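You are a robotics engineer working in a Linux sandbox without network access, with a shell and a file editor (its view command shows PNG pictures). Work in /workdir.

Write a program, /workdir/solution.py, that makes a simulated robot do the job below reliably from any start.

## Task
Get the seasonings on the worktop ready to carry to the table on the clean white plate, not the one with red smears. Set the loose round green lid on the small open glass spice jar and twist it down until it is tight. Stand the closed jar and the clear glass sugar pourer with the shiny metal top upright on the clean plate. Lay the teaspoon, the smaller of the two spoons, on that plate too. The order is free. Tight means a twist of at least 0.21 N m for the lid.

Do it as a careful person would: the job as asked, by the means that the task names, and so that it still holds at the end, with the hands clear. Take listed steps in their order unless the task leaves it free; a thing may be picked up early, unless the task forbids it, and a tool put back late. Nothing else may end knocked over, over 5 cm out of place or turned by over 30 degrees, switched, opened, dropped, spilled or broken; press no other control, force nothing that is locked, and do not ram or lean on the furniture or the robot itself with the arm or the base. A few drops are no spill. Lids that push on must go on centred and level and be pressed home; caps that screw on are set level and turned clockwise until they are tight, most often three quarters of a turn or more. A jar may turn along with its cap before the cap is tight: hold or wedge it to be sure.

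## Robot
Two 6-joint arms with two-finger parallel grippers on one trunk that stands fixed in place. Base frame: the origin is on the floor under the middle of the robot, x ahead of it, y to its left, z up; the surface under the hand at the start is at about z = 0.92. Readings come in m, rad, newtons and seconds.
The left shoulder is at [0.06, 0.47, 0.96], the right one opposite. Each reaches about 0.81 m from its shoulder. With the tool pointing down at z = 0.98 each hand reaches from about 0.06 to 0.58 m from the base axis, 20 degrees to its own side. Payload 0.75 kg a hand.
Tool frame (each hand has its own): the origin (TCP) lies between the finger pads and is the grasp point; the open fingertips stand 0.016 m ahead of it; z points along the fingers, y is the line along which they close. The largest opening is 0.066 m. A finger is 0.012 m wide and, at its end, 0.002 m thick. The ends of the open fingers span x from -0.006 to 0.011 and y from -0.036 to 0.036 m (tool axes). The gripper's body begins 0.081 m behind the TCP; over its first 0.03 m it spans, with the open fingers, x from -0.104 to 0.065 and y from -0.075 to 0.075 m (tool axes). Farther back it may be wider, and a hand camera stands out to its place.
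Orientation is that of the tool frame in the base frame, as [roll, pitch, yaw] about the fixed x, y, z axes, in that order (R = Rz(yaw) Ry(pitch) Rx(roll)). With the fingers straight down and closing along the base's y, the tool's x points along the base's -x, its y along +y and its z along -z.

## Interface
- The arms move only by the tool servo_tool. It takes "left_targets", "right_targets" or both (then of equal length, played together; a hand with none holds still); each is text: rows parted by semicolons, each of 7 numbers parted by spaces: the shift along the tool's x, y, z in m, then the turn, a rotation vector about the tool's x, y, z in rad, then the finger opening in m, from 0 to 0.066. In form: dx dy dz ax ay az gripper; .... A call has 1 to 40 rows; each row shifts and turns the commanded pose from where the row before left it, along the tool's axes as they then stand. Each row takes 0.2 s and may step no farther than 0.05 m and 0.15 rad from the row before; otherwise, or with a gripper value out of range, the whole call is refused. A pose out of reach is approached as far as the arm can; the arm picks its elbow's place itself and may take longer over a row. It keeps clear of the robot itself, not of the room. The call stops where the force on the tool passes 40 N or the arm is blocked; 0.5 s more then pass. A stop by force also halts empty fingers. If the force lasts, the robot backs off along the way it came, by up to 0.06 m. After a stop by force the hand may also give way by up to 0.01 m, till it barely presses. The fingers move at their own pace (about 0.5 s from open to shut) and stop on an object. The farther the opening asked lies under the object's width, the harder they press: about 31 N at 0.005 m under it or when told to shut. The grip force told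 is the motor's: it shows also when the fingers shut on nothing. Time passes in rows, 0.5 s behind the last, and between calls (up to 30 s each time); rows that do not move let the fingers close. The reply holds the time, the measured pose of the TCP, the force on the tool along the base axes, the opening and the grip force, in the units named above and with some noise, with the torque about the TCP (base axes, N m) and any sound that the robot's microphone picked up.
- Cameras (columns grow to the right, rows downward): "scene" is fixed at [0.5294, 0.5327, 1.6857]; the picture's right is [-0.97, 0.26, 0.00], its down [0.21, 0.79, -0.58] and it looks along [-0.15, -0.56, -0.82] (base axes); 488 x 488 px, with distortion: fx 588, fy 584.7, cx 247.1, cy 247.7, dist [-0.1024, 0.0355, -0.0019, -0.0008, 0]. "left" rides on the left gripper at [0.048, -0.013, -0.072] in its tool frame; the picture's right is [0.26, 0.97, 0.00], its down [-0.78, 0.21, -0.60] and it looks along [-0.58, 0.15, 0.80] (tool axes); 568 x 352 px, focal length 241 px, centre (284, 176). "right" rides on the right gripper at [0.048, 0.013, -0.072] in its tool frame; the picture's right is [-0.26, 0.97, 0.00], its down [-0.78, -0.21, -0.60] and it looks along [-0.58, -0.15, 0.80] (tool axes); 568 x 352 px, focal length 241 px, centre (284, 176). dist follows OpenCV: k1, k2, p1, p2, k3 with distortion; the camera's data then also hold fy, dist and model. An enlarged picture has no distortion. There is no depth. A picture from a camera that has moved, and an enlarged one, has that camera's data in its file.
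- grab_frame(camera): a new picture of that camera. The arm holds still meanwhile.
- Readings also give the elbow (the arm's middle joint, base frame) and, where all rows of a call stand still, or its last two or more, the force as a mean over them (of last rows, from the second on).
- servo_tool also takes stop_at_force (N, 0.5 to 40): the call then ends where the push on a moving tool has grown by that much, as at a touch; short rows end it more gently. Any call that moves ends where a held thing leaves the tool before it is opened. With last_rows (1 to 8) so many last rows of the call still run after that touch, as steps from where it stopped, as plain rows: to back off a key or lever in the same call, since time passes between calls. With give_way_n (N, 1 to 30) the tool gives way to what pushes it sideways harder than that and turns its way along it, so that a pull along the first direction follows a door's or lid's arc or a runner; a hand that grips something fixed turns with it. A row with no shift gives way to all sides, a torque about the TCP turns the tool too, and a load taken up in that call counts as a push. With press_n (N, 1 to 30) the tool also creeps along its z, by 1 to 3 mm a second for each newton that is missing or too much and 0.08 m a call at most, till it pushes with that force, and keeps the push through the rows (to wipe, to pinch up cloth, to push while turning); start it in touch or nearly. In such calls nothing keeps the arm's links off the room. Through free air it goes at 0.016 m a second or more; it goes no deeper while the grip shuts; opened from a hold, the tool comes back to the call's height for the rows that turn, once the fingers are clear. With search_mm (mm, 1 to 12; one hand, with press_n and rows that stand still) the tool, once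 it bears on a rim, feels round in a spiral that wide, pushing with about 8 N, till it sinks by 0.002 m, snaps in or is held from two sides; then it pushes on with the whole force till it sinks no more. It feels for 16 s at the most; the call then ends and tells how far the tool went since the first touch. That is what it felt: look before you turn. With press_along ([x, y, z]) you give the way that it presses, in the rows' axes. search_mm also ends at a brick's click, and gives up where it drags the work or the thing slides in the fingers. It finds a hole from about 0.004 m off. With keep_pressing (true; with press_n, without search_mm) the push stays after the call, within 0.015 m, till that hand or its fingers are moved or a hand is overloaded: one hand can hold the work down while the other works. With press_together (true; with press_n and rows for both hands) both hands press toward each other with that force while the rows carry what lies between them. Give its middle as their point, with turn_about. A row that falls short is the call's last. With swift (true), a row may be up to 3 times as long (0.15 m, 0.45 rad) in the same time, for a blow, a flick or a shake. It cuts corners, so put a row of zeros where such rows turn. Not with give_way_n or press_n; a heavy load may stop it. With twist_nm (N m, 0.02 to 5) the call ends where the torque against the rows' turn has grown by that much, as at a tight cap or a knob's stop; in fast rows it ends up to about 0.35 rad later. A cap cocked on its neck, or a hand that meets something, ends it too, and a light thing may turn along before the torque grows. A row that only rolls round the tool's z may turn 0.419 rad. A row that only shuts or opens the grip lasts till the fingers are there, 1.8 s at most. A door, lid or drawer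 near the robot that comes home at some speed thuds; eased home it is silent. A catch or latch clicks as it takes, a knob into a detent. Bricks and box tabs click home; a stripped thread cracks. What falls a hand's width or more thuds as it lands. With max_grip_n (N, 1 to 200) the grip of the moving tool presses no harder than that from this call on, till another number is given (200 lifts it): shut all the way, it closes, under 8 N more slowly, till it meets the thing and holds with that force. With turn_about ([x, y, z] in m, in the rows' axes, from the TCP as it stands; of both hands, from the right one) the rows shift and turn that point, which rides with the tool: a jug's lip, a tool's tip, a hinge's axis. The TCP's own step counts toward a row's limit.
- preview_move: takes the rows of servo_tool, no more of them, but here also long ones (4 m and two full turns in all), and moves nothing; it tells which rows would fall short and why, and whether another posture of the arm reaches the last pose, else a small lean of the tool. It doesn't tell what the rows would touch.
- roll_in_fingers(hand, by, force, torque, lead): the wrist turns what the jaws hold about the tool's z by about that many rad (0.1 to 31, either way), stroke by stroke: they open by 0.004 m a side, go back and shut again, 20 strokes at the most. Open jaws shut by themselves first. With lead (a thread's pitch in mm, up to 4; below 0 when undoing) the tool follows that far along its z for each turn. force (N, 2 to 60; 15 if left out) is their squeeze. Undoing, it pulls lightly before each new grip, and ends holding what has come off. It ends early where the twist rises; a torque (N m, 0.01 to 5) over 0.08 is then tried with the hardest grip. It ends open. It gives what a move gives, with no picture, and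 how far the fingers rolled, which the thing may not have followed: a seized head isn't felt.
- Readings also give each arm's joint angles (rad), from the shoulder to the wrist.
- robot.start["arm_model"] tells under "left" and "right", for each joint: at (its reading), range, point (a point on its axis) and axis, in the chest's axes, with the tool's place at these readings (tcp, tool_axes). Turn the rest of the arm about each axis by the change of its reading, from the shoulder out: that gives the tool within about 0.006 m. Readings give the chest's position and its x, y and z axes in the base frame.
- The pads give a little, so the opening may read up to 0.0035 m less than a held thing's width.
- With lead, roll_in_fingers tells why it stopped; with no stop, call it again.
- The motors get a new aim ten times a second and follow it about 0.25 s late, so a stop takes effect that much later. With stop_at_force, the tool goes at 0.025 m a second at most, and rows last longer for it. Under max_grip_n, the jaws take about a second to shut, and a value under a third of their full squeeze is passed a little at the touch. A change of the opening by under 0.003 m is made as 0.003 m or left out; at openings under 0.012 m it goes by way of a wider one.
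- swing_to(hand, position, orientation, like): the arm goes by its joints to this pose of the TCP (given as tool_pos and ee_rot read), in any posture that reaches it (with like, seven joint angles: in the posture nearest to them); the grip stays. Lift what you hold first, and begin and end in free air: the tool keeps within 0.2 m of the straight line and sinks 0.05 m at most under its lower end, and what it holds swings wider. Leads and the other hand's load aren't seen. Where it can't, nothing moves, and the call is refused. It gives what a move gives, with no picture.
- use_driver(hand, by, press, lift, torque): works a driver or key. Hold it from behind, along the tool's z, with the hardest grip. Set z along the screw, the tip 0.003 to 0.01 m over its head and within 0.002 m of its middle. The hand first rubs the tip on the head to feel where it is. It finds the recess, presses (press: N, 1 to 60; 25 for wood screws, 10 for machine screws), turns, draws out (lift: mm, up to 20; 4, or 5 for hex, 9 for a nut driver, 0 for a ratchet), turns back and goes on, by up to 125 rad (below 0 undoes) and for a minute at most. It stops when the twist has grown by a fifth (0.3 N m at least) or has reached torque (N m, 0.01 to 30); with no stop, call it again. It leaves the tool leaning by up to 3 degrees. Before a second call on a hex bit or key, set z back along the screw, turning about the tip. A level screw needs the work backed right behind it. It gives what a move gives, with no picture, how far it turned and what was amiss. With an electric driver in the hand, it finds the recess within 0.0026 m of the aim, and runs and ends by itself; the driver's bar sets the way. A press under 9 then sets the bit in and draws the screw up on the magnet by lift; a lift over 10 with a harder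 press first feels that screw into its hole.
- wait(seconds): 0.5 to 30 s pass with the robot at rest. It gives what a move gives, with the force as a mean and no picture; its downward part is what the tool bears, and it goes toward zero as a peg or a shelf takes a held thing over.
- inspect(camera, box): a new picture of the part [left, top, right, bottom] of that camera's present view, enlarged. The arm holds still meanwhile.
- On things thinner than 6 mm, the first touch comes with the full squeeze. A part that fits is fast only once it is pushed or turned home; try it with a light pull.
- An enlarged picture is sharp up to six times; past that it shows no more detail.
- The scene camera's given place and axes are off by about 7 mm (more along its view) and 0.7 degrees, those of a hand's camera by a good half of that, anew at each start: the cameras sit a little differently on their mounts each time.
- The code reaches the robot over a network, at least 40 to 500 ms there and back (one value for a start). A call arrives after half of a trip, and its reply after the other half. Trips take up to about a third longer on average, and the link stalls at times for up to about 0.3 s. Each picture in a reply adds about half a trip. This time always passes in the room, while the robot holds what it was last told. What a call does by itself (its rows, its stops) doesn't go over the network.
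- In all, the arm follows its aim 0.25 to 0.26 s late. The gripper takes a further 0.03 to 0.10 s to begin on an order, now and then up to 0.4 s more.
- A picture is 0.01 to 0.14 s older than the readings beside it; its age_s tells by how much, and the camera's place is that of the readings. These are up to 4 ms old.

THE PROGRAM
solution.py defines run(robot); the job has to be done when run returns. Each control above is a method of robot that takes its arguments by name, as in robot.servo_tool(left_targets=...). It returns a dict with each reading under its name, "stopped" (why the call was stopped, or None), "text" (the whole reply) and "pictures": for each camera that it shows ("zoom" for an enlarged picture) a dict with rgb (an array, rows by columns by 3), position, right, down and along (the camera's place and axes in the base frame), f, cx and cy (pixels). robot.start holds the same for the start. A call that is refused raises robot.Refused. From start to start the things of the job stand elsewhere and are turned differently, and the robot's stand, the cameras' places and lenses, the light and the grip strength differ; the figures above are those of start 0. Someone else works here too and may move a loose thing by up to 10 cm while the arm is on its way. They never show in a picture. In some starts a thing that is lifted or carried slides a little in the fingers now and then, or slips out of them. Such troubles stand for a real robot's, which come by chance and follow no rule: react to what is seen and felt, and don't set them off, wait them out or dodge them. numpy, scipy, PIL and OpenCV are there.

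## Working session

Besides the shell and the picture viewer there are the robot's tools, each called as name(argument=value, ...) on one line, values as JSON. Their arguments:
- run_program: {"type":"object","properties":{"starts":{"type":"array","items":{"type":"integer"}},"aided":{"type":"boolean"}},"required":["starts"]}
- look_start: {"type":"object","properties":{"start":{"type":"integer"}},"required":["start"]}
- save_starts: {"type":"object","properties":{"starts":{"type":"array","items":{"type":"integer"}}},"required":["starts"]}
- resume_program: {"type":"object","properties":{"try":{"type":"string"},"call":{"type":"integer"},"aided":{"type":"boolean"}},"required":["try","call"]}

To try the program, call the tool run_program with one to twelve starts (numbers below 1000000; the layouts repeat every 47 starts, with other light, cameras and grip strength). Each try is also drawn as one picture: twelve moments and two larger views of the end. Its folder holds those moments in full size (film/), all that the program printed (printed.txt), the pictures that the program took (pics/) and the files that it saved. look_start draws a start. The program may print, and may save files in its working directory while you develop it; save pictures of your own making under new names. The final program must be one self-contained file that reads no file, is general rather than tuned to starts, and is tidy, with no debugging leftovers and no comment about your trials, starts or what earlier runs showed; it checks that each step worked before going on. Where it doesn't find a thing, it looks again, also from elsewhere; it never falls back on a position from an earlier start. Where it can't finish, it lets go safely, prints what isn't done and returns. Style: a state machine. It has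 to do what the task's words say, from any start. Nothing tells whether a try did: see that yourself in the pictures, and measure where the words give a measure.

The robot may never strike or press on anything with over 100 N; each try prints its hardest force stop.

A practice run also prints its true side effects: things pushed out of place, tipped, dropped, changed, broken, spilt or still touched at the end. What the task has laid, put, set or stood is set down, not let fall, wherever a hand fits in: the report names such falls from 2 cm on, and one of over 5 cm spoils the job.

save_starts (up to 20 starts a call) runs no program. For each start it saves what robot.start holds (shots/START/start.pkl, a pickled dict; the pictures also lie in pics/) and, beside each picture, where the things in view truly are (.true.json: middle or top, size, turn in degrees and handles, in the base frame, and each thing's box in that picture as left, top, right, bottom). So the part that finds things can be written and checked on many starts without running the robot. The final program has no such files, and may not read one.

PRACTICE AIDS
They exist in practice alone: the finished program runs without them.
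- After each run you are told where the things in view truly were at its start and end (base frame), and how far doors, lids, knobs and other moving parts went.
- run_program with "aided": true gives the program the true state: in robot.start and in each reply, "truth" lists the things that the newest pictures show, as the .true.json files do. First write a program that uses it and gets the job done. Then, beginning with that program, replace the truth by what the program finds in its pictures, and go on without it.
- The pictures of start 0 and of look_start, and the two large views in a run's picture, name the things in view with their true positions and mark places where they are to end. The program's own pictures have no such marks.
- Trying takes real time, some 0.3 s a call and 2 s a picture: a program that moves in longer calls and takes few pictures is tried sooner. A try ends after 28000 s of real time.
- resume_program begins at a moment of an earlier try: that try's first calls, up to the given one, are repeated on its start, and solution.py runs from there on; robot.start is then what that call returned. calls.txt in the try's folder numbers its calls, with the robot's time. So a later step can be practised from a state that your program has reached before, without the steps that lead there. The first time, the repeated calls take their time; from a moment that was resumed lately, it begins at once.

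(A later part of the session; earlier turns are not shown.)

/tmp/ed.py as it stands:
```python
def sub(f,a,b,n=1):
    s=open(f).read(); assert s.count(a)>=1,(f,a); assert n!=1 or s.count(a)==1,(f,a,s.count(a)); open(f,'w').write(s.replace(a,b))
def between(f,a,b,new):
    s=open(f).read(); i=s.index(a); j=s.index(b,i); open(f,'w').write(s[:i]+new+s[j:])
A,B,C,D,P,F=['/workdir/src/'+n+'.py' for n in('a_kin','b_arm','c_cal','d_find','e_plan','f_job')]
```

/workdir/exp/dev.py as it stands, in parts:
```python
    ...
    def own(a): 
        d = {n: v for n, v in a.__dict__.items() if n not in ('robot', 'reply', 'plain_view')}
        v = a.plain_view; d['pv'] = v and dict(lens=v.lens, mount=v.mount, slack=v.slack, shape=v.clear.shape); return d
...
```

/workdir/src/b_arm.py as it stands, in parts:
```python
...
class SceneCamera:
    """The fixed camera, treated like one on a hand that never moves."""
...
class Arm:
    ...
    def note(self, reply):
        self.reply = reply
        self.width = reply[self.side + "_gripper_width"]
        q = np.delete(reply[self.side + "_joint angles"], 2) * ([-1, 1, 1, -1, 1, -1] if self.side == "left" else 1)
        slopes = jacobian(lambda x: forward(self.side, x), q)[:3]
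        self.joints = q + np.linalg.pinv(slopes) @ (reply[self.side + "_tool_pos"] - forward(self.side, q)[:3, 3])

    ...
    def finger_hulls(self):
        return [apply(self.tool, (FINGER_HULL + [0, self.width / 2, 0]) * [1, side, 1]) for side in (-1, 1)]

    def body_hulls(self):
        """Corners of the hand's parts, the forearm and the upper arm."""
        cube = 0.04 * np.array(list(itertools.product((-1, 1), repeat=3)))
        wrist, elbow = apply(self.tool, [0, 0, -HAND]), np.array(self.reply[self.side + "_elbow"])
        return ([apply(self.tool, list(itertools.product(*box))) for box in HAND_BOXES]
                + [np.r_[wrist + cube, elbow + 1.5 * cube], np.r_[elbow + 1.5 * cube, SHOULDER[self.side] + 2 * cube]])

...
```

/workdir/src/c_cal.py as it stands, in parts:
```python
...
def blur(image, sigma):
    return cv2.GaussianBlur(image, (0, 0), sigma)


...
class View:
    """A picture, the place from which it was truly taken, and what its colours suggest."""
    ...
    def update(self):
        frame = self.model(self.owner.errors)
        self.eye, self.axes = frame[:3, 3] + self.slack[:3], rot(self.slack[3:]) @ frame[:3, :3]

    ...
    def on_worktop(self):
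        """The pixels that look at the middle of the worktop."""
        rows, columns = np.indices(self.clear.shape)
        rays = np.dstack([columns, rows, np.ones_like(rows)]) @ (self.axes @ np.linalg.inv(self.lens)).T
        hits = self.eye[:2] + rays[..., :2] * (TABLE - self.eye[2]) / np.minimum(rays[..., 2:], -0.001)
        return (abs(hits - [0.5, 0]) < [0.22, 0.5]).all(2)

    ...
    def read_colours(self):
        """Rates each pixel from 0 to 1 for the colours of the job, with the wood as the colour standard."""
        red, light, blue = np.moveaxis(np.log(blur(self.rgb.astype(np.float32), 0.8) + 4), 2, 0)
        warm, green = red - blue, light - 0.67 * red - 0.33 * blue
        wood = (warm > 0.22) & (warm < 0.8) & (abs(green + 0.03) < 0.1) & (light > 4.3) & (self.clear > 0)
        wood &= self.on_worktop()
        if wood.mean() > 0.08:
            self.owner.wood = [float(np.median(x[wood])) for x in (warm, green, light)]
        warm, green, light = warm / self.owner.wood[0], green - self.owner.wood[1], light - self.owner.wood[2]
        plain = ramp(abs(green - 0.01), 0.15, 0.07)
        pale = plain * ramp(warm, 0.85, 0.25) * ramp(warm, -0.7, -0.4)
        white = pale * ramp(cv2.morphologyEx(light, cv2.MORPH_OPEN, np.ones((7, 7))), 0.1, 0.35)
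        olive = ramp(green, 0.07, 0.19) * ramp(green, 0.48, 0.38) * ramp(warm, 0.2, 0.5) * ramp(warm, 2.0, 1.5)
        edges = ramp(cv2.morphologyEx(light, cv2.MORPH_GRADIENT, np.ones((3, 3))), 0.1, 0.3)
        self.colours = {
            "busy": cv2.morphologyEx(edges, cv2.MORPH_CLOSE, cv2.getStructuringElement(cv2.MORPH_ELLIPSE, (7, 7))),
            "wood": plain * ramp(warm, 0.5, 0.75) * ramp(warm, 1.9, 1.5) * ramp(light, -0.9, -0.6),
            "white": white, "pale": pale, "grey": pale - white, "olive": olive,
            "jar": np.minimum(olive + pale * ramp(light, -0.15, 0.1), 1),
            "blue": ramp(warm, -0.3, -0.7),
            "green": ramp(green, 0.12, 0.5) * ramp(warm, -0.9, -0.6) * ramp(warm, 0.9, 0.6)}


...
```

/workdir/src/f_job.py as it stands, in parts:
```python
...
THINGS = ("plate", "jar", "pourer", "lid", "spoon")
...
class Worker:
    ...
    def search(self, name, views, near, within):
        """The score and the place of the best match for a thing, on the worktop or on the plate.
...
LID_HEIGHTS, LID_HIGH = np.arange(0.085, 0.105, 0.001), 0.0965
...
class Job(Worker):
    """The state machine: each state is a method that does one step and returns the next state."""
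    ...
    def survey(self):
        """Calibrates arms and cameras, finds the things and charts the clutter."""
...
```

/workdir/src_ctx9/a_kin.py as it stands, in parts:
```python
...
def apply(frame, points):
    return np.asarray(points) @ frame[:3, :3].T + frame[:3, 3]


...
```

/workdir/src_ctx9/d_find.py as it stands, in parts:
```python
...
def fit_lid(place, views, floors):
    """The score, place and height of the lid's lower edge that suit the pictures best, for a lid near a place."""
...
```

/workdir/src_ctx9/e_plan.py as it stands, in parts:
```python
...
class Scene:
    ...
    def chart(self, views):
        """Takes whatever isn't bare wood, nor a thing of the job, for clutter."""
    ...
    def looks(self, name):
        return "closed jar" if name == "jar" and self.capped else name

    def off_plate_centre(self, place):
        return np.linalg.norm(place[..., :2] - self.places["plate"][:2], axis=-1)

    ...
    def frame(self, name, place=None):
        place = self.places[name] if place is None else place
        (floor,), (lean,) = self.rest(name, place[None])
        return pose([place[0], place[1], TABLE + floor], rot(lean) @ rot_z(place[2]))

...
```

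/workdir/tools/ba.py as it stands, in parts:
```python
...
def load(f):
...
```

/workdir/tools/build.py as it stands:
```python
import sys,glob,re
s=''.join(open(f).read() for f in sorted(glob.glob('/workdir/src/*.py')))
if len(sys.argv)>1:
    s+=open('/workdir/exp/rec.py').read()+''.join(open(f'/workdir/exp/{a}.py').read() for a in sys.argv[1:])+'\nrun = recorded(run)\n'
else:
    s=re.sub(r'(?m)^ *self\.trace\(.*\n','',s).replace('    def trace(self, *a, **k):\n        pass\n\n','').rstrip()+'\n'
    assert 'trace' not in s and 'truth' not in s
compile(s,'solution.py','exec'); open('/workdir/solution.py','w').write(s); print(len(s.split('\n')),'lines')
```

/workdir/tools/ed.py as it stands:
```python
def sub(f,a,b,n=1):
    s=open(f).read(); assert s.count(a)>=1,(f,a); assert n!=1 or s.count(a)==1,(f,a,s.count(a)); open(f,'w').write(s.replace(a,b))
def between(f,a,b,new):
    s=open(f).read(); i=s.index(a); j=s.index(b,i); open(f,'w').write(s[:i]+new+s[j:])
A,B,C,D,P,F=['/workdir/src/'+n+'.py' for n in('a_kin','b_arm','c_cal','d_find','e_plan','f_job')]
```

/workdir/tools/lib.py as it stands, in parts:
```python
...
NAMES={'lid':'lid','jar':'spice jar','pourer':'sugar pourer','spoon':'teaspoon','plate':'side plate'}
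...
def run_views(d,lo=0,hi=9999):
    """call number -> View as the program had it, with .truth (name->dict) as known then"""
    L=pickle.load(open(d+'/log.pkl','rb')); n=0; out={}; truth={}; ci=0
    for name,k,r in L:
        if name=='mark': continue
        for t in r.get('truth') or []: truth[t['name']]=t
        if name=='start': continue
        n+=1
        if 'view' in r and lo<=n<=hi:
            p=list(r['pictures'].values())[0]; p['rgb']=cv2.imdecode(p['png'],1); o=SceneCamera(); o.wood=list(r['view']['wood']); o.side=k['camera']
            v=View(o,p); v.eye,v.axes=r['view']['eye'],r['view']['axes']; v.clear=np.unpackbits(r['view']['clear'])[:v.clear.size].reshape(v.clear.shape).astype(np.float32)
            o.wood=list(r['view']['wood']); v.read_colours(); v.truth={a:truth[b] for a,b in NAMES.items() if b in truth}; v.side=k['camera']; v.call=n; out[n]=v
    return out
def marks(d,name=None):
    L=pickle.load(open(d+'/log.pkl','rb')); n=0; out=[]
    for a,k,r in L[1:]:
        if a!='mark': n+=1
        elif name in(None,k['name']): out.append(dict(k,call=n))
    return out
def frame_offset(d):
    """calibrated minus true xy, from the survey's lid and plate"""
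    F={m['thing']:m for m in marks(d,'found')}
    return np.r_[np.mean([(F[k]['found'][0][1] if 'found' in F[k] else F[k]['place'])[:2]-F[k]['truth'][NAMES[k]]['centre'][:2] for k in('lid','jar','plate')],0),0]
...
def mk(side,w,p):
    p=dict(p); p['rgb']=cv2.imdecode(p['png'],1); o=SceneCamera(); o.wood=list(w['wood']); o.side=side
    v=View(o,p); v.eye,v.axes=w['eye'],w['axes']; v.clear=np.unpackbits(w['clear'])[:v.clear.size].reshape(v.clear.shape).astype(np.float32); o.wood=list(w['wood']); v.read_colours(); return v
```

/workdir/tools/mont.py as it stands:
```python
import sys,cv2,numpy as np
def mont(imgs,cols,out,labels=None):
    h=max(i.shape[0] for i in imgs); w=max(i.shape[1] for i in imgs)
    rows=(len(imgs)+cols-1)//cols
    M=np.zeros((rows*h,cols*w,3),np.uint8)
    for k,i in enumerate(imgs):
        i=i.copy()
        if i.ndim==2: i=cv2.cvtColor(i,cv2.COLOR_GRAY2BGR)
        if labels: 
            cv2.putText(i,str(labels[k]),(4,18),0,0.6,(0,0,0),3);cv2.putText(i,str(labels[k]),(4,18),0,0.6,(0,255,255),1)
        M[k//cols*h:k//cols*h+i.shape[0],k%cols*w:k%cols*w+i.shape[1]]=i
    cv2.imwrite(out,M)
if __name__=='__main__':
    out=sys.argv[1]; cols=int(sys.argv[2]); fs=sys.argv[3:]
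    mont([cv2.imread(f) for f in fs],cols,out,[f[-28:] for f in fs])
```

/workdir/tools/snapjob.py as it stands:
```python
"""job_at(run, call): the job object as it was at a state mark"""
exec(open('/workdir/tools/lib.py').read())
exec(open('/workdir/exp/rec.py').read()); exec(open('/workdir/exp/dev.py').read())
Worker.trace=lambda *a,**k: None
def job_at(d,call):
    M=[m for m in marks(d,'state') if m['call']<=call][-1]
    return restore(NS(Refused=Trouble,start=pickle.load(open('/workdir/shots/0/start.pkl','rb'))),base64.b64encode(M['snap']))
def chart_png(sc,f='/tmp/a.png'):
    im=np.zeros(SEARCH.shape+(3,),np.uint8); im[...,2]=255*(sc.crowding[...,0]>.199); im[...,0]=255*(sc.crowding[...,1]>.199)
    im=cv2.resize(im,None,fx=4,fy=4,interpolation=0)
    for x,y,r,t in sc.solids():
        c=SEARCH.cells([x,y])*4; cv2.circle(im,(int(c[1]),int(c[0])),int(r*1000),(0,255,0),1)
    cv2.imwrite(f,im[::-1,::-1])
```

View /tmp/a.png

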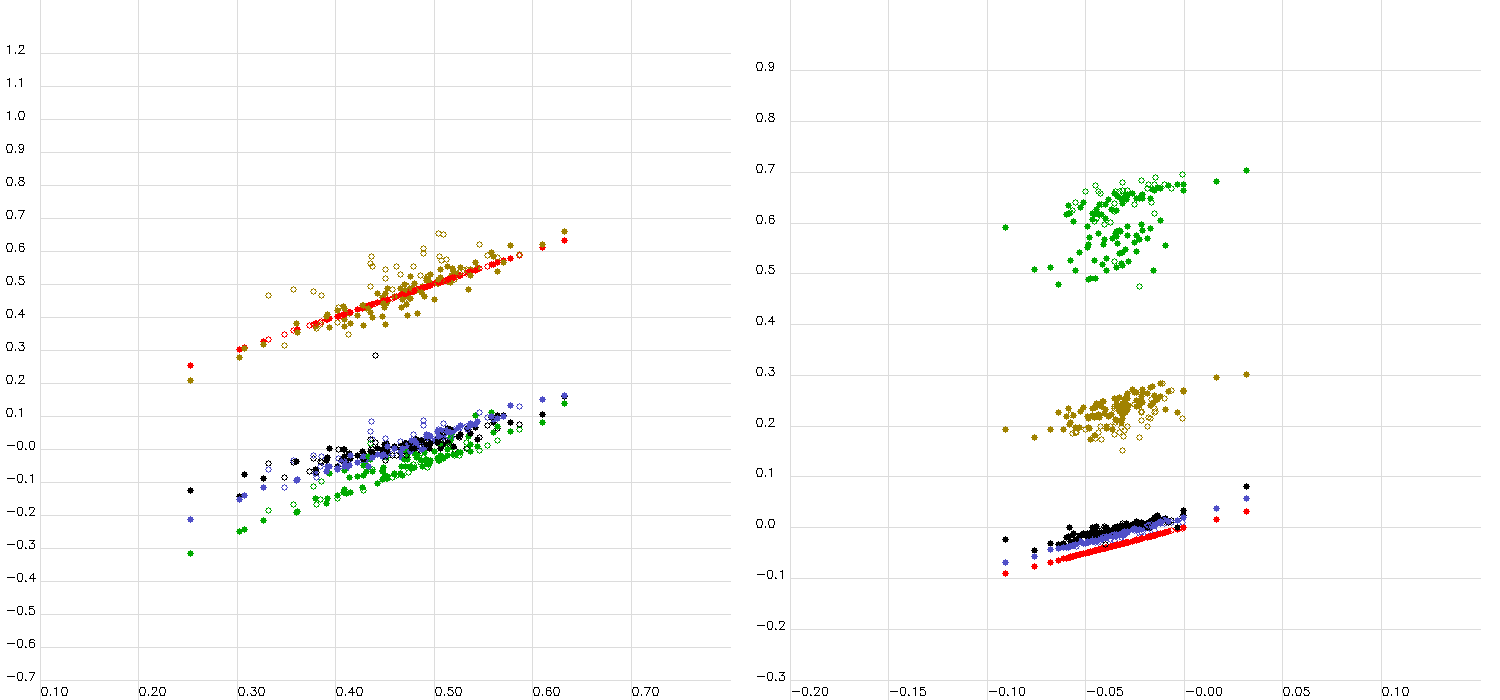

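```bash
cd /workdir && python3 - <<'EOF'
exec(open('/workdir/tools/ed.py').read())
sub(C,'''        wood = (warm > 0.22) & (warm < 0.8) & (abs(green + 0.03) < 0.1) & (light > 4.3) & (self.clear > 0)
        wood &= self.on_worktop()
        if wood.mean() > 0.08:
            self.owner.wood = [float(np.median(x[wood])) for x in (warm, green, light)]
        warm, green, light = warm / self.owner.wood[0], green - self.owner.wood[1], light - self.owner.wood[2]
''','''        likely = (light > 4.3) & (self.clear > 0) & self.on_worktop()
        for _ in range(3):
            wood = likely & (abs(warm - self.owner.wood[0]) < 0.26) & (abs(green - self.owner.wood[1]) < 0.1)
            if wood.mean() > 0.08:
                self.owner.wood = [float(np.median(x[wood])) for x in (warm, green, light)]
        warm, green, light = (x - standard for x, standard in zip((warm, green, light), self.owner.wood))
        warm = 1 + warm / 0.47
''')
EOF
cat > tools/regress.py <<'EOF'
"""python3 tools/regress.py OUT RUNS: redo the logged searches (found/again/lid) with the present code"""
import warnings; warnings.simplefilter('ignore')
exec(open('/workdir/tools/snapjob.py').read())
out=[]; done=set()
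for d in sys.argv[2:]:
    s=d.split('start')[-1]
    if s in done or not os.path.exists(d+'/log.pkl') or not marks(d,'found'): continue
    M=marks(d)
    try: c0=[m for m in M if m['name']=='state' and m['state']=='choose'][0]['call']; j=job_at(d,c0); off=frame_offset(d)
    except Exception: continue
    done.add(s); j.held=None; j.camera.trusted=s!='119'
    def err(sc,name,p,m):
        t=m['truth'][NAMES[name]]
        return np.linalg.norm((apply(sc.frame(name,p),[0,0,{'spoon':.007,'pourer':.0675,'jar':.05}.get(name,0)])-off-t['centre'])[:2])*1e3
    L=pickle.load(open(d+'/log.pkl','rb')); own={'scene':j.camera,'left':j.left,'right':j.right}; V=[]; ww={}
    for o in own.values(): ww[o.side]=o.wood; o.wood=[.44,-.04,5.0]
    for n,k,r in L[1:]:
        if n=='mark':
            if k['name']=='found': break
        elif n in('grab_frame','inspect'):
            p=dict(list(r['pictures'].values())[0]); p['rgb']=cv2.imdecode(p['png'],1); o=own[k['camera']]
            v=View(o,p,[h for a in j.arms for h in a.finger_hulls()+([] if a is o else a.body_hulls())],n=='inspect')
            if not(o is j.camera and (n=='grab_frame' or not o.trusted)): V.append(v)
        elif 'left_tool_pos' in r:
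            for a in j.arms: a.note(r)
    j.scene.places={}
    for m in [m for m in M if m['name']=='found'][:5]:
        sc_,p=j.search(m['thing'],V,np.array([.45,0,0]),1.0); j.scene.places[m['thing']]=p
        out.append((s,m['call'],'found',m['thing'],m.get('score',0),sc_,err(j.scene,m['thing'],m['place'],m),err(j.scene,m['thing'],p,m)))
    old=j.scene.crowding.copy(); j.scene.chart(V); j.scene.crowding=j.scene.crowding.copy()
    out.append((s,c0,'chart','cells',(old[...,1]>.199).sum()/1e4,(j.scene.crowding[...,1]>.199).sum()/1e4,(ww['right'][0]-j.right.wood[0])*100,(ww['left'][0]-j.left.wood[0])*100)); del V
    last=set()
    for i,m in enumerate(M):
        if m['name']=='again' and not(M[i-1]['name']=='again' and M[i-1]['thing']==m['thing']):
            name=m['thing']; t=m['truth'][NAMES[name]]; key=(name,tuple(np.round(t['centre'],3)))
            if t['tilt']>50 or t['centre'][0]>.8 or key in last: continue
            last.add(key); j=job_at(d,m['call']); V=[v for v in run_views(d,m['call']-2,m['call']).values() if s!='119' or v.side!='scene']; j.scene.places=dict(m['places']); j.held=None
            sc_,p=j.search(name,V,m['places'][name],.13)
            out.append((s,m['call'],'again',j.scene.looks(name)+('+' if j.scene.off_plate_centre(p)<.1 and name!='plate' else ''),m['score'],sc_,err(j.scene,name,m['place'],m),err(j.scene,name,p,m)))
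        if m['name']=='lid' and 'floor' in m and 'place' in m:
            V=list(run_views(d,m['call']-1,m['call']).values()); fl=LID_HEIGHTS if m['floor']<.103 else m['floor']+np.arange(-.005,.005,.001)
            sc_,p,f=fit_lid(m['place']-m['shift']/1e3,V,fl)
            out.append((s,m['call'],'lid','lid',m['score'],sc_,err(j.scene,'lid',m['place'],m),err(j.scene,'lid',p,m)))
pickle.dump(out,open(sys.argv[1],'wb'))
EOF
cat > tools/regress_show.py <<'EOF'
import pickle,sys,numpy as np
R=sum((pickle.load(open(f,'rb')) for f in sys.argv[1:]),[]); np.set_printoptions(precision=2,suppress=True,linewidth=200)
for k in sorted({r[2:4] for r in R}):
    A=[r for r in R if r[2:4]==k]; X=np.array([r[4:] for r in A],float)
    print(k,len(A),'score min/5%/med old',np.percentile(X[:,0],[0,5,50]),'new',np.percentile(X[:,1],[0,5,50]),'err med/max old',np.percentile(X[:,2],[50,100]),'new',np.percentile(X[:,3],[50,100]))
for r in R:
    if r[2]!='chart' and (r[5]<r[4]-.08 or r[7]>r[6]+2.5 or r[7]>8): print(r[:4],np.array(r[4:]))
    if r[2]=='chart' and (abs(r[5]/r[4]-1)>.12 or max(abs(r[6]),abs(r[7]))>1.5): print(r[:4],np.array(r[4:]))
EOF
(timeout 570 python3 tools/regress.py /tmp/r1.pkl runs/02[2-9]* & timeout 570 python3 tools/regress.py /tmp/r2.pkl runs/03[2-9]*; wait); python3 tools/regress_show.py /tmp/r1.pkl /tmp/r2.pkl
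```

```text
('again', 'closed jar') 36 score min/5%/med old [0.65 0.67 0.75] new [0.64 0.65 0.75] err med/max old [1.01 3.09] new [0.97 3.46]
('again', 'closed jar+') 38 score min/5%/med old [0.35 0.56 0.7 ] new [0.62 0.64 0.71] err med/max old [1.18 2.19] new [1.23 3.36]
('again', 'jar') 101 score min/5%/med old [0.43 0.56 0.61] new [0.43 0.57 0.62] err med/max old [0.68 2.27] new [0.68 2.27]
('again', 'lid') 39 score min/5%/med old [0.67 0.84 0.94] new [0.77 0.88 0.94] err med/max old [0.97 2.33] new [0.98 2.32]
('again', 'plate') 49 score min/5%/med old [0.21 0.4  0.71] new [0.16 0.51 0.72] err med/max old [ 0.76 12.09] new [ 0.76 12.09]
('again', 'pourer') 28 score min/5%/med old [0.6  0.63 0.79] new [0.64 0.67 0.78] err med/max old [1.16 2.38] new [1.08 3.86]
('again', 'pourer+') 37 score min/5%/med old [0.31 0.38 0.59] new [0.43 0.43 0.59] err med/max old [  3.13 108.88] new [3.18 7.26]
('again', 'spoon') 26 score min/5%/med old [0.44 0.5  0.84] new [0.52 0.62 0.84] err med/max old [1.11 3.82] new [1.02 4.06]
('again', 'spoon+') 51 score min/5%/med old [0.26 0.37 0.66] new [0.31 0.48 0.65] err med/max old [  1.5 123. ] new [ 1.3  10.46]
('chart', 'cells') 47 score min/5%/med old [0.71 0.83 1.34] new [0.74 0.84 1.33] err med/max old [-0.03  0.92] new [-0.04  0.51]
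('found', 'jar') 47 score min/5%/med old [0.43 0.45 0.52] new [0.42 0.45 0.52] err med/max old [0.37 1.27] new [0.41 1.07]
('found', 'lid') 47 score min/5%/med old [0.33 0.8  0.93] new [0.84 0.88 0.93] err med/max old [0.43 1.04] new [0.47 1.27]
('found', 'plate') 47 score min/5%/med old [0.72 0.78 0.86] new [0.76 0.79 0.87] err med/max old [0.34 0.98] new [0.37 1.24]
('found', 'pourer') 47 score min/5%/med old [0.5  0.65 0.73] new [0.64 0.65 0.74] err med/max old [0.68 1.97] new [0.77 2.16]
('found', 'spoon') 47 score min/5%/med old [0.61 0.71 0.81] new [0.73 0.76 0.81] err med/max old [0.88 1.83] new [0.88 1.94]
('lid', 'lid') 231 score min/5%/med old [0.   0.44 0.68] new [0.   0.66 0.75] err med/max old [  0.93 216.12] new [  0.78 216.09]
('28', 59, 'again', 'spoon') [0.85 0.62 1.16 1.17]
('28', 256, 'again', 'pourer+') [0.55 0.61 1.39 4.25]
('31', 74, 'again', 'spoon+') [0.72 0.59 0.91 0.98]
('37', 73, 'again', 'spoon') [0.9  0.82 0.85 0.85]
('37', 264, 'again', 'plate') [ 0.21  0.16 12.09 12.09]
('37', 340, 'again', 'closed jar+') [0.62 0.62 0.83 3.36]
('37', 368, 'again', 'pourer+') [0.63 0.47 1.7  2.37]
('39', 73, 'again', 'spoon+') [0.62 0.54 0.85 1.11]
('39', 256, 'again', 'pourer+') [0.62 0.55 0.72 3.33]
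('13', 319, 'lid', 'lid') [  0.     0.   216.12 216.09]
('21', 87, 'again', 'spoon+') [ 0.32  0.56 10.64 10.46]
('22', 412, 'again', 'pourer+') [0.38 0.53 4.21 7.26]
('110', 295, 'again', 'pourer+') [  0.52   0.43 108.88   4.15]
('123', 125, 'again', 'spoon+') [0.49 0.39 0.45 2.44]
```

```bash
cd /workdir && python3 - <<'EOF'
import pickle,numpy as np
D={**pickle.load(open('/tmp/c1.pkl','rb')),**pickle.load(open('/tmp/c2.pkl','rb'))}
W=np.array([[np.min([r['wood'][2] for r in v]),np.median([r['wood'][2] for r in v]),np.max([r['wood'][2] for r in v])] for v in D.values()])
print(np.percentile(W,[0,5,50,95,100],axis=0).round(2))
EOF
cat > tools/stress.py <<'EOF'
"""survey (calibration + finding) under synthetic camera extremes"""
import warnings; warnings.simplefilter('ignore')
exec(open('/workdir/tools/snapjob.py').read())
rng=np.random.default_rng(0)
def cast(w,g): return lambda im:np.clip(im*np.exp([w/2,g,-w/2]),0,255)
FX={'none':lambda im:im,'cold':cast(-.15,0),'warm':cast(.15,0),'green':cast(0,.07),'pink':cast(0,-.07),'dark':lambda im:im*.68,'bright':lambda im:np.clip(im*1.3,0,255),
    'blur':lambda im:blur(im,1.0),'noise':lambda im:np.clip(im+rng.normal(0,5,im.shape),0,255)}
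for d in sys.argv[2:]:
  L=pickle.load(open(d+'/log.pkl','rb')); F={m['thing']:m['place'] for m in marks(d,'found')}
  for fx in sys.argv[1].split(','):
    j=Job(NS(start=L[0][2],Refused=Trouble)); own={'scene':j.camera,'left':j.left,'right':j.right}; V=[]
    for n,k,r in L[1:]:
        if n=='mark':
            if k['name']=='found': break
        elif n in('grab_frame','inspect'):
            p=dict(list(r['pictures'].values())[0]); p['rgb']=FX[fx](cv2.imdecode(p['png'],1).astype(np.float32)).astype(np.uint8); o=own[k['camera']]
            v=View(o,p,[h for a in j.arms for h in a.finger_hulls()+([] if a is o else a.body_hulls())],n=='inspect')
            if not(o is j.camera and n=='grab_frame'): V.append(v)
        elif 'left_tool_pos' in r:
            for a in j.arms: a.note(r)
    j.park=lambda *a:None; j.look_round=lambda:V; got={}
    j.trace=lambda w,**k: got.update({k['thing']:(k['score'],k['place'])}) if w=='found' else None
    nxt=j.survey(); E=np.array([(got[n][1]-F[n])[:2]*1e3 for n in THINGS]); m=np.median(E,0)
    print(d[5:],fx,nxt,'scene',j.camera.trusted,'wood',np.round(j.right.wood,2),'scores',np.round([got[n][0] for n in THINGS],2),'shift',m.round(1),'err',np.linalg.norm(E-m,axis=1).round(1),'clutter',(j.scene.crowding[...,1]>.199).sum(),flush=True)
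EOF
(timeout 570 python3 tools/stress.py none,cold,green,pink,dark,bright,blur,noise runs/034_start123 runs/034_start119 > /tmp/o1 & timeout 570 python3 tools/stress.py none,warm,green,pink,dark,bright,blur,noise runs/024_start3 runs/031_start2 >/tmp/o2; wait); cat /tmp/o1 /tmp/o2
```

```text
[[4.62 4.64 4.64]
 [4.71 4.83 4.91]
 [4.86 5.01 5.1 ]
 [5.16 5.18 5.32]
 [5.25 5.25 5.39]]
034_start123 none choose scene True wood [0.25 0.03 5.03] scores [0.81 0.55 0.65 0.93 0.86] shift [-0.2 -0.1] err [0.3 0.7 0.5 0.4 0.2] clutter 10203
034_start123 cold survey scene True wood [ 0.44 -0.04  5.  ] scores [0.58 0.23 0.41 0.25 0.44] shift [-1.4 -1.6] err [1.2 1.7 0.3 0.7 1. ] clutter 27672
034_start123 green survey scene True wood [ 0.44 -0.04  5.  ] scores [0.59 0.2  0.39 0.42 0.44] shift [-1.5 -1.9] err [1.4 1.6 0.1 8.2 1. ] clutter 26154
034_start123 pink choose scene True wood [ 0.25 -0.04  4.96] scores [0.8  0.55 0.65 0.93 0.86] shift [ 0.  -0.1] err [0.1 0.6 0.7 0.2 0.4] clutter 10210
034_start123 dark choose scene True wood [0.25 0.03 4.66] scores [0.78 0.54 0.67 0.93 0.86] shift [-0.3 -0.1] err [0.  1.  0.1 0.5 0.1] clutter 10200
034_start123 bright choose scene True wood [0.25 0.03 5.3 ] scores [0.64 0.53 0.63 0.92 0.84] shift [-0.2  0. ] err [0.1 0.6 0.4 0.5 0.1] clutter 10063
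034_start123 blur choose scene True wood [0.25 0.03 5.03] scores [0.81 0.44 0.58 0.92 0.82] shift [-0.3 -0.5] err [0.1 0.8 0.4 0.5 0.1] clutter 10310
034_start123 noise choose scene True wood [0.25 0.03 5.03] scores [0.8  0.54 0.64 0.93 0.85] shift [-0.4  1. ] err [0.7 0.8 1.  0.6 0.5] clutter 10265
034_start119 none choose scene False wood [ 0.42 -0.03  5.  ] scores [0.91 0.59 0.76 0.95 0.81] shift [-0.1  0. ] err [0.1 0.1 0.4 0.1 0.1] clutter 13527
034_start119 cold choose scene False wood [0.27 0.   5.  ] scores [0.91 0.59 0.76 0.95 0.81] shift [-0.1  0.1] err [0.2 0.1 0.4 0.  0.1] clutter 13539
034_start119 green choose scene False wood [0.42 0.04 5.06] scores [0.91 0.59 0.76 0.95 0.81] shift [-0.1  0. ] err [0.1 0.  0.4 0.1 0.1] clutter 13527
034_start119 pink choose scene False wood [ 0.42 -0.1   4.93] scores [0.91 0.59 0.76 0.95 0.82] shift [-0.1  0. ] err [0.1 0.1 0.3 0.1 0.1] clutter 13532
024_start3 none choose scene True wood [ 0.54 -0.05  5.01] scores [0.81 0.49 0.74 0.9  0.76] shift [-0.1 -0.1] err [0.4 0.1 0.  0.2 0.1] clutter 7534
024_start3 warm choose scene True wood [ 0.69 -0.07  5.01] scores [0.31 0.33 0.41 0.65 0.53] shift [-11.    0.2] err [0.5 0.7 1.1 0.3 0.2] clutter 23323
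024_start3 green choose scene True wood [0.54 0.02 5.07] scores [0.8  0.48 0.74 0.9  0.76] shift [-0.1  0. ] err [0.1 0.2 0.4 0.2 0. ] clutter 7512
024_start3 pink choose scene True wood [ 0.54 -0.12  4.94] scores [0.8  0.49 0.74 0.9  0.76] shift [-0.1 -0.1] err [0.4 0.1 0.3 0.2 0.1] clutter 7533
024_start3 dark choose scene True wood [ 0.53 -0.05  4.64] scores [0.75 0.48 0.74 0.9  0.77] shift [0. 0.] err [0.1 0.1 0.  0.3 0.1] clutter 7516
024_start3 bright choose scene True wood [ 0.53 -0.05  5.25] scores [0.67 0.48 0.71 0.8  0.65] shift [ 0.3 -0.1] err [0.  0.  0.5 1.4 0.3] clutter 7804
024_start3 blur choose scene True wood [ 0.54 -0.05  5.01] scores [0.81 0.39 0.67 0.88 0.72] shift [-0.1 -0.5] err [0.4 0.  0.6 0.5 0.3] clutter 7634
024_start3 noise choose scene True wood [ 0.54 -0.05  5.01] scores [0.8  0.49 0.73 0.9  0.75] shift [-0.1  0. ] err [0.1 0.1 0.4 0.2 0.1] clutter 7575
031_start2 none choose scene True wood [ 0.31 -0.    5.02] scores [0.75 0.53 0.71 0.93 0.85] shift [0.1 0.2] err [0.4 0.1 0.8 0.  0.1] clutter 13672
031_start2 warm choose scene True wood [ 0.46 -0.02  5.02] scores [0.75 0.53 0.71 0.93 0.85] shift [0.1 0.1] err [0.4 0.1 0.7 0.1 0.2] clutter 13673
```

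```bash
cd /workdir && python3 - <<'EOF'
import warnings; warnings.simplefilter('ignore')
exec(open('/workdir/tools/lib.py').read())
R={}; done=set()
for d in sorted(glob.glob('runs/02[2-9]*')+glob.glob('runs/03*')):
    s=d.split('start')[-1]
    if s in done or not os.path.exists(d+'/log.pkl') or not marks(d,'found'): continue
    done.add(s); V=run_views(d,0,46); first={}
    for v in V.values(): first.setdefault(v.side,v)
    for k,v in first.items():
        red,light,blue=np.moveaxis(np.log(blur(v.rgb.astype(np.float32),.8)+4),2,0); warm=red-blue; green=light-.67*red-.33*blue
        lk=(light>4.3)&(v.clear>0)&v.on_worktop(); w=v.owner.wood
        R.setdefault(k,[]).append((round(float((lk&(abs(warm-w[0])<.15)&(abs(green-w[1])<.07)).sum()/lk.sum()),2),round(float(lk.mean()),2),s))
for k,v in R.items(): print(k,sorted(v)[:6],np.median([x[0] for x in v]))
EOF
```

```text
left [(0.55, 0.29, '35'), (0.58, 0.27, '22'), (0.6, 0.28, '2'), (0.63, 0.29, '13'), (0.63, 0.3, '7'), (0.64, 0.29, '105')] 0.685
right [(0.77, 0.29, '112'), (0.78, 0.28, '4'), (0.78, 0.29, '36'), (0.79, 0.29, '101'), (0.79, 0.29, '113'), (0.79, 0.3, '7')] 0.865
scene [(0.61, 0.04, '112'), (0.62, 0.03, '119'), (0.63, 0.07, '100'), (0.65, 0.4, '105'), (0.66, 0.25, '28'), (0.66, 0.38, '108')] 0.72
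```

```bash
cd /workdir && python3 - <<'EOF'
exec(open('/workdir/tools/ed.py').read())
sub(C,'''        for _ in range(3):
            wood = likely & (abs(warm - self.owner.wood[0]) < 0.26) & (abs(green - self.owner.wood[1]) < 0.1)
''','''        # A camera's colour cast is unknown at its first picture: the wood is sought more widely then.
        for width in (0.1,) if self.owner.plain_view else (0.2, 0.1, 0.1):
            wood = likely & (abs(warm - self.owner.wood[0]) < 2.6 * width) & (abs(green - self.owner.wood[1]) < width)
''')
s=open('tools/lib.py').read()
s=s.replace("o=SceneCamera(); o.wood=list(r['view']['wood']);","o=SceneCamera(); o.plain_view=True; o.wood=list(r['view']['wood']);").replace("o=SceneCamera(); o.wood=list(w['wood']);","o=SceneCamera(); o.plain_view=True; o.wood=list(w['wood']);")
open('tools/lib.py','w').write(s)
s=open('tools/stress.py').read()
s=s.replace("            if not(o is j.camera","            if n=='grab_frame': o.plain_view=v\n            if not(o is j.camera"); open('tools/stress.py','w').write(s)
EOF
(timeout 570 python3 tools/stress.py cold,green runs/034_start123 runs/027_start35 runs/033_start112 > /tmp/o1 & timeout 570 python3 tools/stress.py warm,none runs/024_start3 runs/028_start22  runs/033_start112 >/tmp/o2; wait); cat /tmp/o1 /tmp/o2
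```

```text
034_start123 cold choose scene True wood [0.11 0.06 5.03] scores [0.76 0.54 0.65 0.93 0.86] shift [-0.2  0. ] err [0.1 0.8 0.4 0.5 0.3] clutter 10215
034_start123 green choose scene True wood [0.25 0.1  5.1 ] scores [0.8  0.55 0.65 0.93 0.86] shift [ 0.  -0.1] err [0.1 0.6 0.7 0.2 0.4] clutter 10168
027_start35 cold choose scene True wood [ 0.29 -0.01  4.97] scores [0.84 0.52 0.74 0.93 0.87] shift [0.  0.2] err [0.2 0.1 0.2 0.2 0.4] clutter 13617
027_start35 green choose scene True wood [0.44 0.03 5.04] scores [0.87 0.51 0.74 0.94 0.87] shift [0. 0.] err [0.1 0.3 0.  0.4 0.3] clutter 13594
033_start112 cold choose scene True wood [ 0.47 -0.06  5.01] scores [0.87 0.48 0.73 0.91 0.72] shift [0.  0.1] err [0.2 0.4 0.1 0.2 0.3] clutter 13160
033_start112 green choose scene True wood [ 0.61 -0.03  5.08] scores [0.9  0.5  0.73 0.91 0.74] shift [0. 0.] err [0.1 0.3 0.  0.3 0.4] clutter 13050
024_start3 warm choose scene True wood [ 0.69 -0.07  5.01] scores [0.77 0.49 0.74 0.9  0.76] shift [0. 0.] err [0.3 0.1 0.3 0.3 0.2] clutter 7544
024_start3 none choose scene True wood [ 0.54 -0.05  5.01] scores [0.81 0.49 0.74 0.9  0.76] shift [ 0.  -0.1] err [0.3 0.  0.2 0.3 0.1] clutter 7532
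028_start22 warm choose scene True wood [ 0.73 -0.08  4.97] scores [0.82 0.55 0.74 0.94 0.81] shift [0.  0.1] err [0.6 0.  0.1 0.2 0.1] clutter 13285
028_start22 none choose scene True wood [ 0.59 -0.06  4.97] scores [0.84 0.55 0.74 0.94 0.8 ] shift [0. 0.] err [0.7 0.1 0.  0.  0. ] clutter 13221
033_start112 warm choose scene True wood [ 0.76 -0.11  5.01] scores [0.77 0.43 0.73 0.92 0.69] shift [0. 0.] err [0.3 0.9 0.  0.3 0.4] clutter 13076
033_start112 none choose scene True wood [ 0.61 -0.09  5.01] scores [0.9  0.48 0.73 0.91 0.74] shift [0. 0.] err [0.  0.3 0.  0.3 0.4] clutter 13036
```

```bash
cd /workdir && python3 tools/build.py dev && python3 -c "
import ast;ast.parse(open('solution.py').read())" && wc -l solution.py && python3 -c "print([ (n,n%47) for n in range(124,182) if not 40<=n%47<=46])"
```

```text
1765 lines
1764 solution.py
[(124, 30), (125, 31), (126, 32), (127, 33), (128, 34), (129, 35), (130, 36), (131, 37), (132, 38), (133, 39), (141, 0), (142, 1), (143, 2), (144, 3), (145, 4), (146, 5), (147, 6), (148, 7), (149, 8), (150, 9), (151, 10), (152, 11), (153, 12), (154, 13), (155, 14), (156, 15), (157, 16), (158, 17), (159, 18), (160, 19), (161, 20), (162, 21), (163, 22), (164, 23), (165, 24), (166, 25), (167, 26), (168, 27), (169, 28), (170, 29), (171, 30), (172, 31), (173, 32), (174, 33), (175, 34), (176, 35), (177, 36), (178, 37), (179, 38), (180, 39)]
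```

run_program(starts=[119,123,25,124,125,126], aided=true)

```text
start 119: the program ran to its end; ended at 459 s after 262 calls; force stops 0; side effects: none; picture: runs/035_start119/film.png
truly, at the start (base frame, m): teaspoon middle [0.399, -0.104, 0.927], turned -18.0 degrees; side plate middle [0.357, 0.191, 0.93], turned -94.0 degrees; spice jar middle [0.442, -0.225, 0.97], turned -83.0 degrees; sugar pourer middle [0.442, 0.003, 0.987], turned 13.0 degrees; lid middle [0.43, -0.3, 0.929], turned -90.0 degrees; coffee tin lid middle [0.605, -0.195, 0.988], turned -90.0 degrees; dishwasher tablet middle [0.547, -0.292, 0.931], turned -86.0 degrees; dishwasher tablet middle [0.546, -0.333, 0.931], turned -96.0 degrees; ground coffee tin middle [0.605, -0.195, 0.955], turned -90.0 degrees; tablet dish middle [0.565, -0.33, 0.934], turned -90.0 degrees; dishwasher tablet middle [0.585, -0.31, 0.931], turned -82.0 degrees; tumbler middle [0.555, 0.245, 0.966], turned -90.0 degrees; dishwasher tablet middle [0.582, -0.362, 0.931], turned -102.0 degrees; mug middle [0.598, 0.125, 0.967], turned 155.0 degrees; kettle switch middle [0.693, -0.193, 0.958], turned to 0.0 degrees (shut 0.0, open 14.0); spoon middle [0.35, 0.5, 0.929], turned -90.0 degrees
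truly, at the end (base frame, m): teaspoon middle [0.315, 0.185, 0.937], turned 101.0 degrees; side plate middle [0.357, 0.191, 0.93], turned -94.0 degrees; spice jar middle [0.368, 0.226, 0.976], turned -44.0 degrees; sugar pourer middle [0.363, 0.164, 0.994], turned 19.0 degrees; lid middle [0.368, 0.226, 1.021], turned -12.0 degrees; spoon middle [0.35, 0.5, 0.929], turned -90.0 degrees
truly, parts that move: kettle switch turns from 0 (shut) to 14 (open) degrees: 0 at the start, 0 to 0 on the way, 0 at the end; kitchen scale tare button slides from 0 (shut) to 2 (open) mm: -0 at the start, -0 to -0 on the way, -0 at the end; kettle lid turns from 0 (shut) to 82 (open) degrees: -0 at the start, -0 to -0 on the way, -0 at the end; top drawer slides from 0 (shut) to 585 (open) mm: 0 at the start, 0 to 0 on the way, 0 at the end; left hot plate heat dial turns from 210 (shut) to 0 (open) degrees: 210 at the start, 210 to 210 on the way, 210 at the end; second drawer slides from 0 (shut) to 585 (open) mm: 0 at the start, 0 to 0 on the way, 0 at the end; store cupboard drawer slides from 0 (shut) to 585 (open) mm: 0 at the start, 0 to 0 on the way, 0 at the end

start 123: the program ran to its end; ended at 406 s after 273 calls; force stops 0; side effects: none; picture: runs/035_start123/film.png
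truly, at the start (base frame, m): teaspoon middle [0.39, -0.016, 0.927], turned 117.0 degrees; side plate middle [0.417, 0.202, 0.93], turned -96.0 degrees; spice jar middle [0.506, -0.065, 0.97], turned -71.0 degrees; sugar pourer middle [0.67, 0.1, 0.987], turned -10.0 degrees; lid middle [0.48, -0.2, 0.929], turned -90.0 degrees; tumbler middle [0.605, 0.345, 0.966], turned -90.0 degrees; mug middle [0.648, 0.225, 0.967], turned 155.0 degrees; dishwasher tablet middle [0.597, -0.192, 0.931], turned -86.0 degrees; dishwasher tablet middle [0.596, -0.233, 0.931], turned -96.0 degrees; coffee tin lid middle [0.655, -0.095, 0.988], turned -90.0 degrees; tablet dish middle [0.615, -0.23, 0.934], turned -90.0 degrees; ground coffee tin middle [0.655, -0.095, 0.955], turned -90.0 degrees; dishwasher tablet middle [0.635, -0.21, 0.931], turned -82.0 degrees; dishwasher tablet middle [0.632, -0.262, 0.931], turned -102.0 degrees
truly, at the end (base frame, m): teaspoon middle [0.374, 0.196, 0.937], turned 102.0 degrees; side plate middle [0.417, 0.202, 0.93], turned -96.0 degrees; spice jar middle [0.419, 0.239, 0.976], turned -46.0 degrees; sugar pourer middle [0.435, 0.175, 0.994], turned -16.0 degrees; lid middle [0.419, 0.239, 1.021], turned 7.0 degrees
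truly, parts that move: kitchen scale tare button slides from 0 (shut) to 2 (open) mm: -0 at the start, -0 to -0 on the way, -0 at the end; kettle switch turns from 0 (shut) to 14 (open) degrees: 0 at the start, 0 to 0 on the way, 0 at the end; kettle lid turns from 0 (shut) to 82 (open) degrees: -0 at the start, -0 to -0 on the way, -0 at the end; top drawer slides from 0 (shut) to 585 (open) mm: 0 at the start, 0 to 0 on the way, 0 at the end; left hot plate heat dial turns from 210 (shut) to 0 (open) degrees: 210 at the start, 210 to 210 on the way, 210 at the end; second drawer slides from 0 (shut) to 585 (open) mm: 0 at the start, 0 to 0 on the way, 0 at the end; store cupboard drawer slides from 0 (shut) to 585 (open) mm: 0 at the start, 0 to 0 on the way, 0 at the end

start 25: the program ran to its end; ended at 481 s after 301 calls; force stops 0; side effects: none; picture: runs/035_start25/film.png
truly, at the start (base frame, m): teaspoon middle [0.399, -0.104, 0.927], turned -18.0 degrees; side plate middle [0.357, 0.191, 0.93], turned -94.0 degrees; spice jar middle [0.442, -0.225, 0.97], turned -83.0 degrees; sugar pourer middle [0.442, 0.003, 0.987], turned 13.0 degrees; lid middle [0.43, -0.3, 0.929], turned -90.0 degrees; dishwasher tablet middle [0.547, -0.292, 0.931], turned -86.0 degrees; coffee tin lid middle [0.605, -0.195, 0.988], turned -90.0 degrees; dishwasher tablet middle [0.546, -0.333, 0.931], turned -96.0 degrees; ground coffee tin middle [0.605, -0.195, 0.955], turned -90.0 degrees; tablet dish middle [0.565, -0.33, 0.934], turned -90.0 degrees; dishwasher tablet middle [0.585, -0.31, 0.931], turned -82.0 degrees; tumbler middle [0.555, 0.245, 0.966], turned -90.0 degrees; dishwasher tablet middle [0.582, -0.362, 0.931], turned -102.0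 degrees; mug middle [0.598, 0.125, 0.967], turned 155.0 degrees; kettle switch middle [0.693, -0.193, 0.958], turned to 0.0 degrees (shut 0.0, open 14.0); spoon middle [0.35, 0.5, 0.929], turned -90.0 degrees
truly, at the end (base frame, m): teaspoon middle [0.313, 0.18, 0.937], turned 101.0 degrees; side plate middle [0.357, 0.191, 0.93], turned -94.0 degrees; spice jar middle [0.358, 0.23, 0.976], turned -44.0 degrees; sugar pourer middle [0.373, 0.165, 0.994], turned 18.0 degrees; lid middle [0.358, 0.23, 1.021], turned -13.0 degrees; spoon middle [0.35, 0.5, 0.929], turned -90.0 degrees
truly, parts that move: kettle switch turns from 0 (shut) to 14 (open) degrees: 0 at the start, 0 to 0 on the way, 0 at the end; kitchen scale tare button slides from 0 (shut) to 2 (open) mm: -0 at the start, -0 to -0 on the way, -0 at the end; kettle lid turns from 0 (shut) to 82 (open) degrees: -0 at the start, -0 to -0 on the way, -0 at the end; left hot plate heat dial turns from 210 (shut) to 0 (open) degrees: 210 at the start, 210 to 210 on the way, 210 at the end; top drawer slides from 0 (shut) to 585 (open) mm: 0 at the start, 0 to 0 on the way, 0 at the end; second drawer slides from 0 (shut) to 585 (open) mm: 0 at the start, 0 to 0 on the way, 0 at the end; store cupboard drawer slides from 0 (shut) to 585 (open) mm: 0 at the start, 0 to 0 on the way, 0 at the end

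start 124: the program ran to its end; ended at 599 s after 346 calls; force stops 0; side effects: none; picture: runs/035_start124/film.png
truly, at the start (base frame, m): teaspoon middle [0.335, -0.159, 0.927], turned 125.0 degrees; side plate middle [0.338, 0.2, 0.93], turned -110.0 degrees; spice jar middle [0.525, -0.173, 0.97], turned -95.0 degrees; sugar pourer middle [0.464, -0.015, 0.987], turned 119.0 degrees; lid middle [0.43, -0.25, 0.929], turned -90.0 degrees; coffee tin lid middle [0.605, -0.145, 0.988], turned -90.0 degrees; dishwasher tablet middle [0.547, -0.242, 0.931], turned -86.0 degrees; mug middle [0.598, 0.175, 0.967], turned 155.0 degrees; dishwasher tablet middle [0.546, -0.283, 0.931], turned -96.0 degrees; ground coffee tin middle [0.605, -0.145, 0.955], turned -90.0 degrees; tumbler middle [0.555, 0.295, 0.966], turned -90.0 degrees; tablet dish middle [0.565, -0.28, 0.934], turned -90.0 degrees; dishwasher tablet middle [0.585, -0.26, 0.931], turned -82.0 degrees; dishwasher tablet middle [0.582, -0.312, 0.931], turned -102.0 degrees
truly, at the end (base frame, m): teaspoon middle [0.301, 0.193, 0.936], turned 101.0 degrees; side plate middle [0.338, 0.2, 0.93], turned -110.0 degrees; spice jar middle [0.345, 0.235, 0.976], turned 41.0 degrees; sugar pourer middle [0.354, 0.174, 0.994], turned 124.0 degrees; lid middle [0.345, 0.235, 1.021], turned -49.0 degrees; spoon middle [0.35, 0.55, 0.929], turned -90.0 degrees
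truly, parts that move: kitchen scale tare button slides from 0 (shut) to 2 (open) mm: -0 at the start, -0 to -0 on the way, -0 at the end; kettle lid turns from 0 (shut) to 82 (open) degrees: -0 at the start, -0 to -0 on the way, -0 at the end; kettle switch turns from 0 (shut) to 14 (open) degrees: 0 at the start, 0 to 0 on the way, 0 at the end; top drawer slides from 0 (shut) to 585 (open) mm: 0 at the start, 0 to 0 on the way, 0 at the end; left hot plate heat dial turns from 210 (shut) to 0 (open) degrees: 210 at the start, 210 to 210 on the way, 210 at the end; store cupboard drawer slides from 0 (shut) to 585 (open) mm: 0 at the start, 0 to 0 on the way, 0 at the end; second drawer slides from 0 (shut) to 585 (open) mm: 0 at the start, 0 to 0 on the way, 0 at the end
In lay_spoon: the spoon isn't in the fingers as it should be.

start 125: the program ran to its end; ended at 551 s after 319 calls; force stops 0; side effects: none; picture: runs/035_start125/film.png
truly, at the start (base frame, m): teaspoon middle [0.358, -0.049, 0.927], turned -64.0 degrees; side plate middle [0.407, 0.144, 0.93], turned 178.0 degrees; spice jar middle [0.47, -0.169, 0.97], turned -134.0 degrees; sugar pourer middle [0.626, 0.056, 0.987], turned -21.0 degrees; lid middle [0.48, -0.25, 0.929], turned -90.0 degrees; dishwasher tablet middle [0.597, -0.242, 0.931], turned -86.0 degrees; tumbler middle [0.605, 0.295, 0.966], turned -90.0 degrees; coffee tin lid middle [0.655, -0.145, 0.988], turned -90.0 degrees; mug middle [0.648, 0.175, 0.967], turned 155.0 degrees; dishwasher tablet middle [0.596, -0.283, 0.931], turned -96.0 degrees
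truly, at the end (base frame, m): teaspoon middle [0.361, 0.137, 0.938], turned -78.0 degrees; side plate middle [0.407, 0.144, 0.93], turned 178.0 degrees; spice jar middle [0.398, 0.177, 0.976], turned -107.0 degrees; sugar pourer middle [0.418, 0.119, 0.994], turned 28.0 degrees; lid middle [0.398, 0.177, 1.021], turned -18.0 degrees
truly, parts that move: kitchen scale tare button slides from 0 (shut) to 2 (open) mm: -0 at the start, -0 to -0 on the way, -0 at the end; kettle switch turns from 0 (shut) to 14 (open) degrees: 0 at the start, 0 to 0 on the way, 0 at the end; kettle lid turns from 0 (shut) to 82 (open) degrees: -0 at the start, -0 to -0 on the way, -0 at the end; top drawer slides from 0 (shut) to 585 (open) mm: 0 at the start, 0 to 0 on the way, 0 at the end; left hot plate heat dial turns from 210 (shut) to 0 (open) degrees: 210 at the start, 210 to 210 on the way, 210 at the end; second drawer slides from 0 (shut) to 585 (open) mm: 0 at the start, 0 to 0 on the way, 0 at the end; store cupboard drawer slides from 0 (shut) to 585 (open) mm: 0 at the start, 0 to 0 on the way, 0 at the end

start 126: the program ran to its end; ended at 455 s after 274 calls; force stops 0; side effects: none; picture: runs/035_start126/film.png
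truly, at the start (base frame, m): teaspoon middle [0.381, 0.023, 0.927], turned 148.0 degrees; side plate middle [0.416, 0.281, 0.93], turned -176.0 degrees; spice jar middle [0.47, -0.123, 0.97], turned 162.0 degrees; sugar pourer middle [0.52, 0.018, 0.987], turned 83.0 degrees; lid middle [0.48, -0.2, 0.929], turned -90.0 degrees; tumbler middle [0.605, 0.345, 0.966], turned -90.0 degrees; mug middle [0.648, 0.225, 0.967], turned 155.0 degrees; dishwasher tablet middle [0.597, -0.192, 0.931], turned -86.0 degrees; dishwasher tablet middle [0.596, -0.233, 0.931], turned -96.0 degrees; coffee tin lid middle [0.655, -0.095, 0.988], turned -90.0 degrees; tablet dish middle [0.615, -0.23, 0.934], turned -90.0 degrees; ground coffee tin middle [0.655, -0.095, 0.955], turned -90.0 degrees; dishwasher tablet middle [0.635, -0.21, 0.931], turned -82.0 degrees; dishwasher tablet middle [0.632, -0.262, 0.931], turned -102.0 degrees
truly, at the end (base frame, m): teaspoon middle [0.371, 0.275, 0.937], turned 101.0 degrees; side plate middle [0.416, 0.281, 0.93], turned -176.0 degrees; spice jar middle [0.417, 0.317, 0.976], turned -154.0 degrees; sugar pourer middle [0.424, 0.244, 0.994], turned 97.0 degrees; lid middle [0.417, 0.317, 1.021], turned 25.0 degrees
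truly, parts that move: top drawer slides from 0 (shut) to 585 (open) mm: 0 at the start, 0 to 0 on the way, 0 at the end; kitchen scale tare button slides from 0 (shut) to 2 (open) mm: -0 at the start, -0 to -0 on the way, -0 at the end; kettle switch turns from 0 (shut) to 14 (open) degrees: 0 at the start, 0 to 0 on the way, 0 at the end; kettle lid turns from 0 (shut) to 82 (open) degrees: -0 at the start, -0 to -0 on the way, -0 at the end; left hot plate heat dial turns from 210 (shut) to 0 (open) degrees: 210 at the start, 210 to 210 on the way, 210 at the end; store cupboard drawer slides from 0 (shut) to 585 (open) mm: 0 at the start, 0 to 0 on the way, 0 at the end
```

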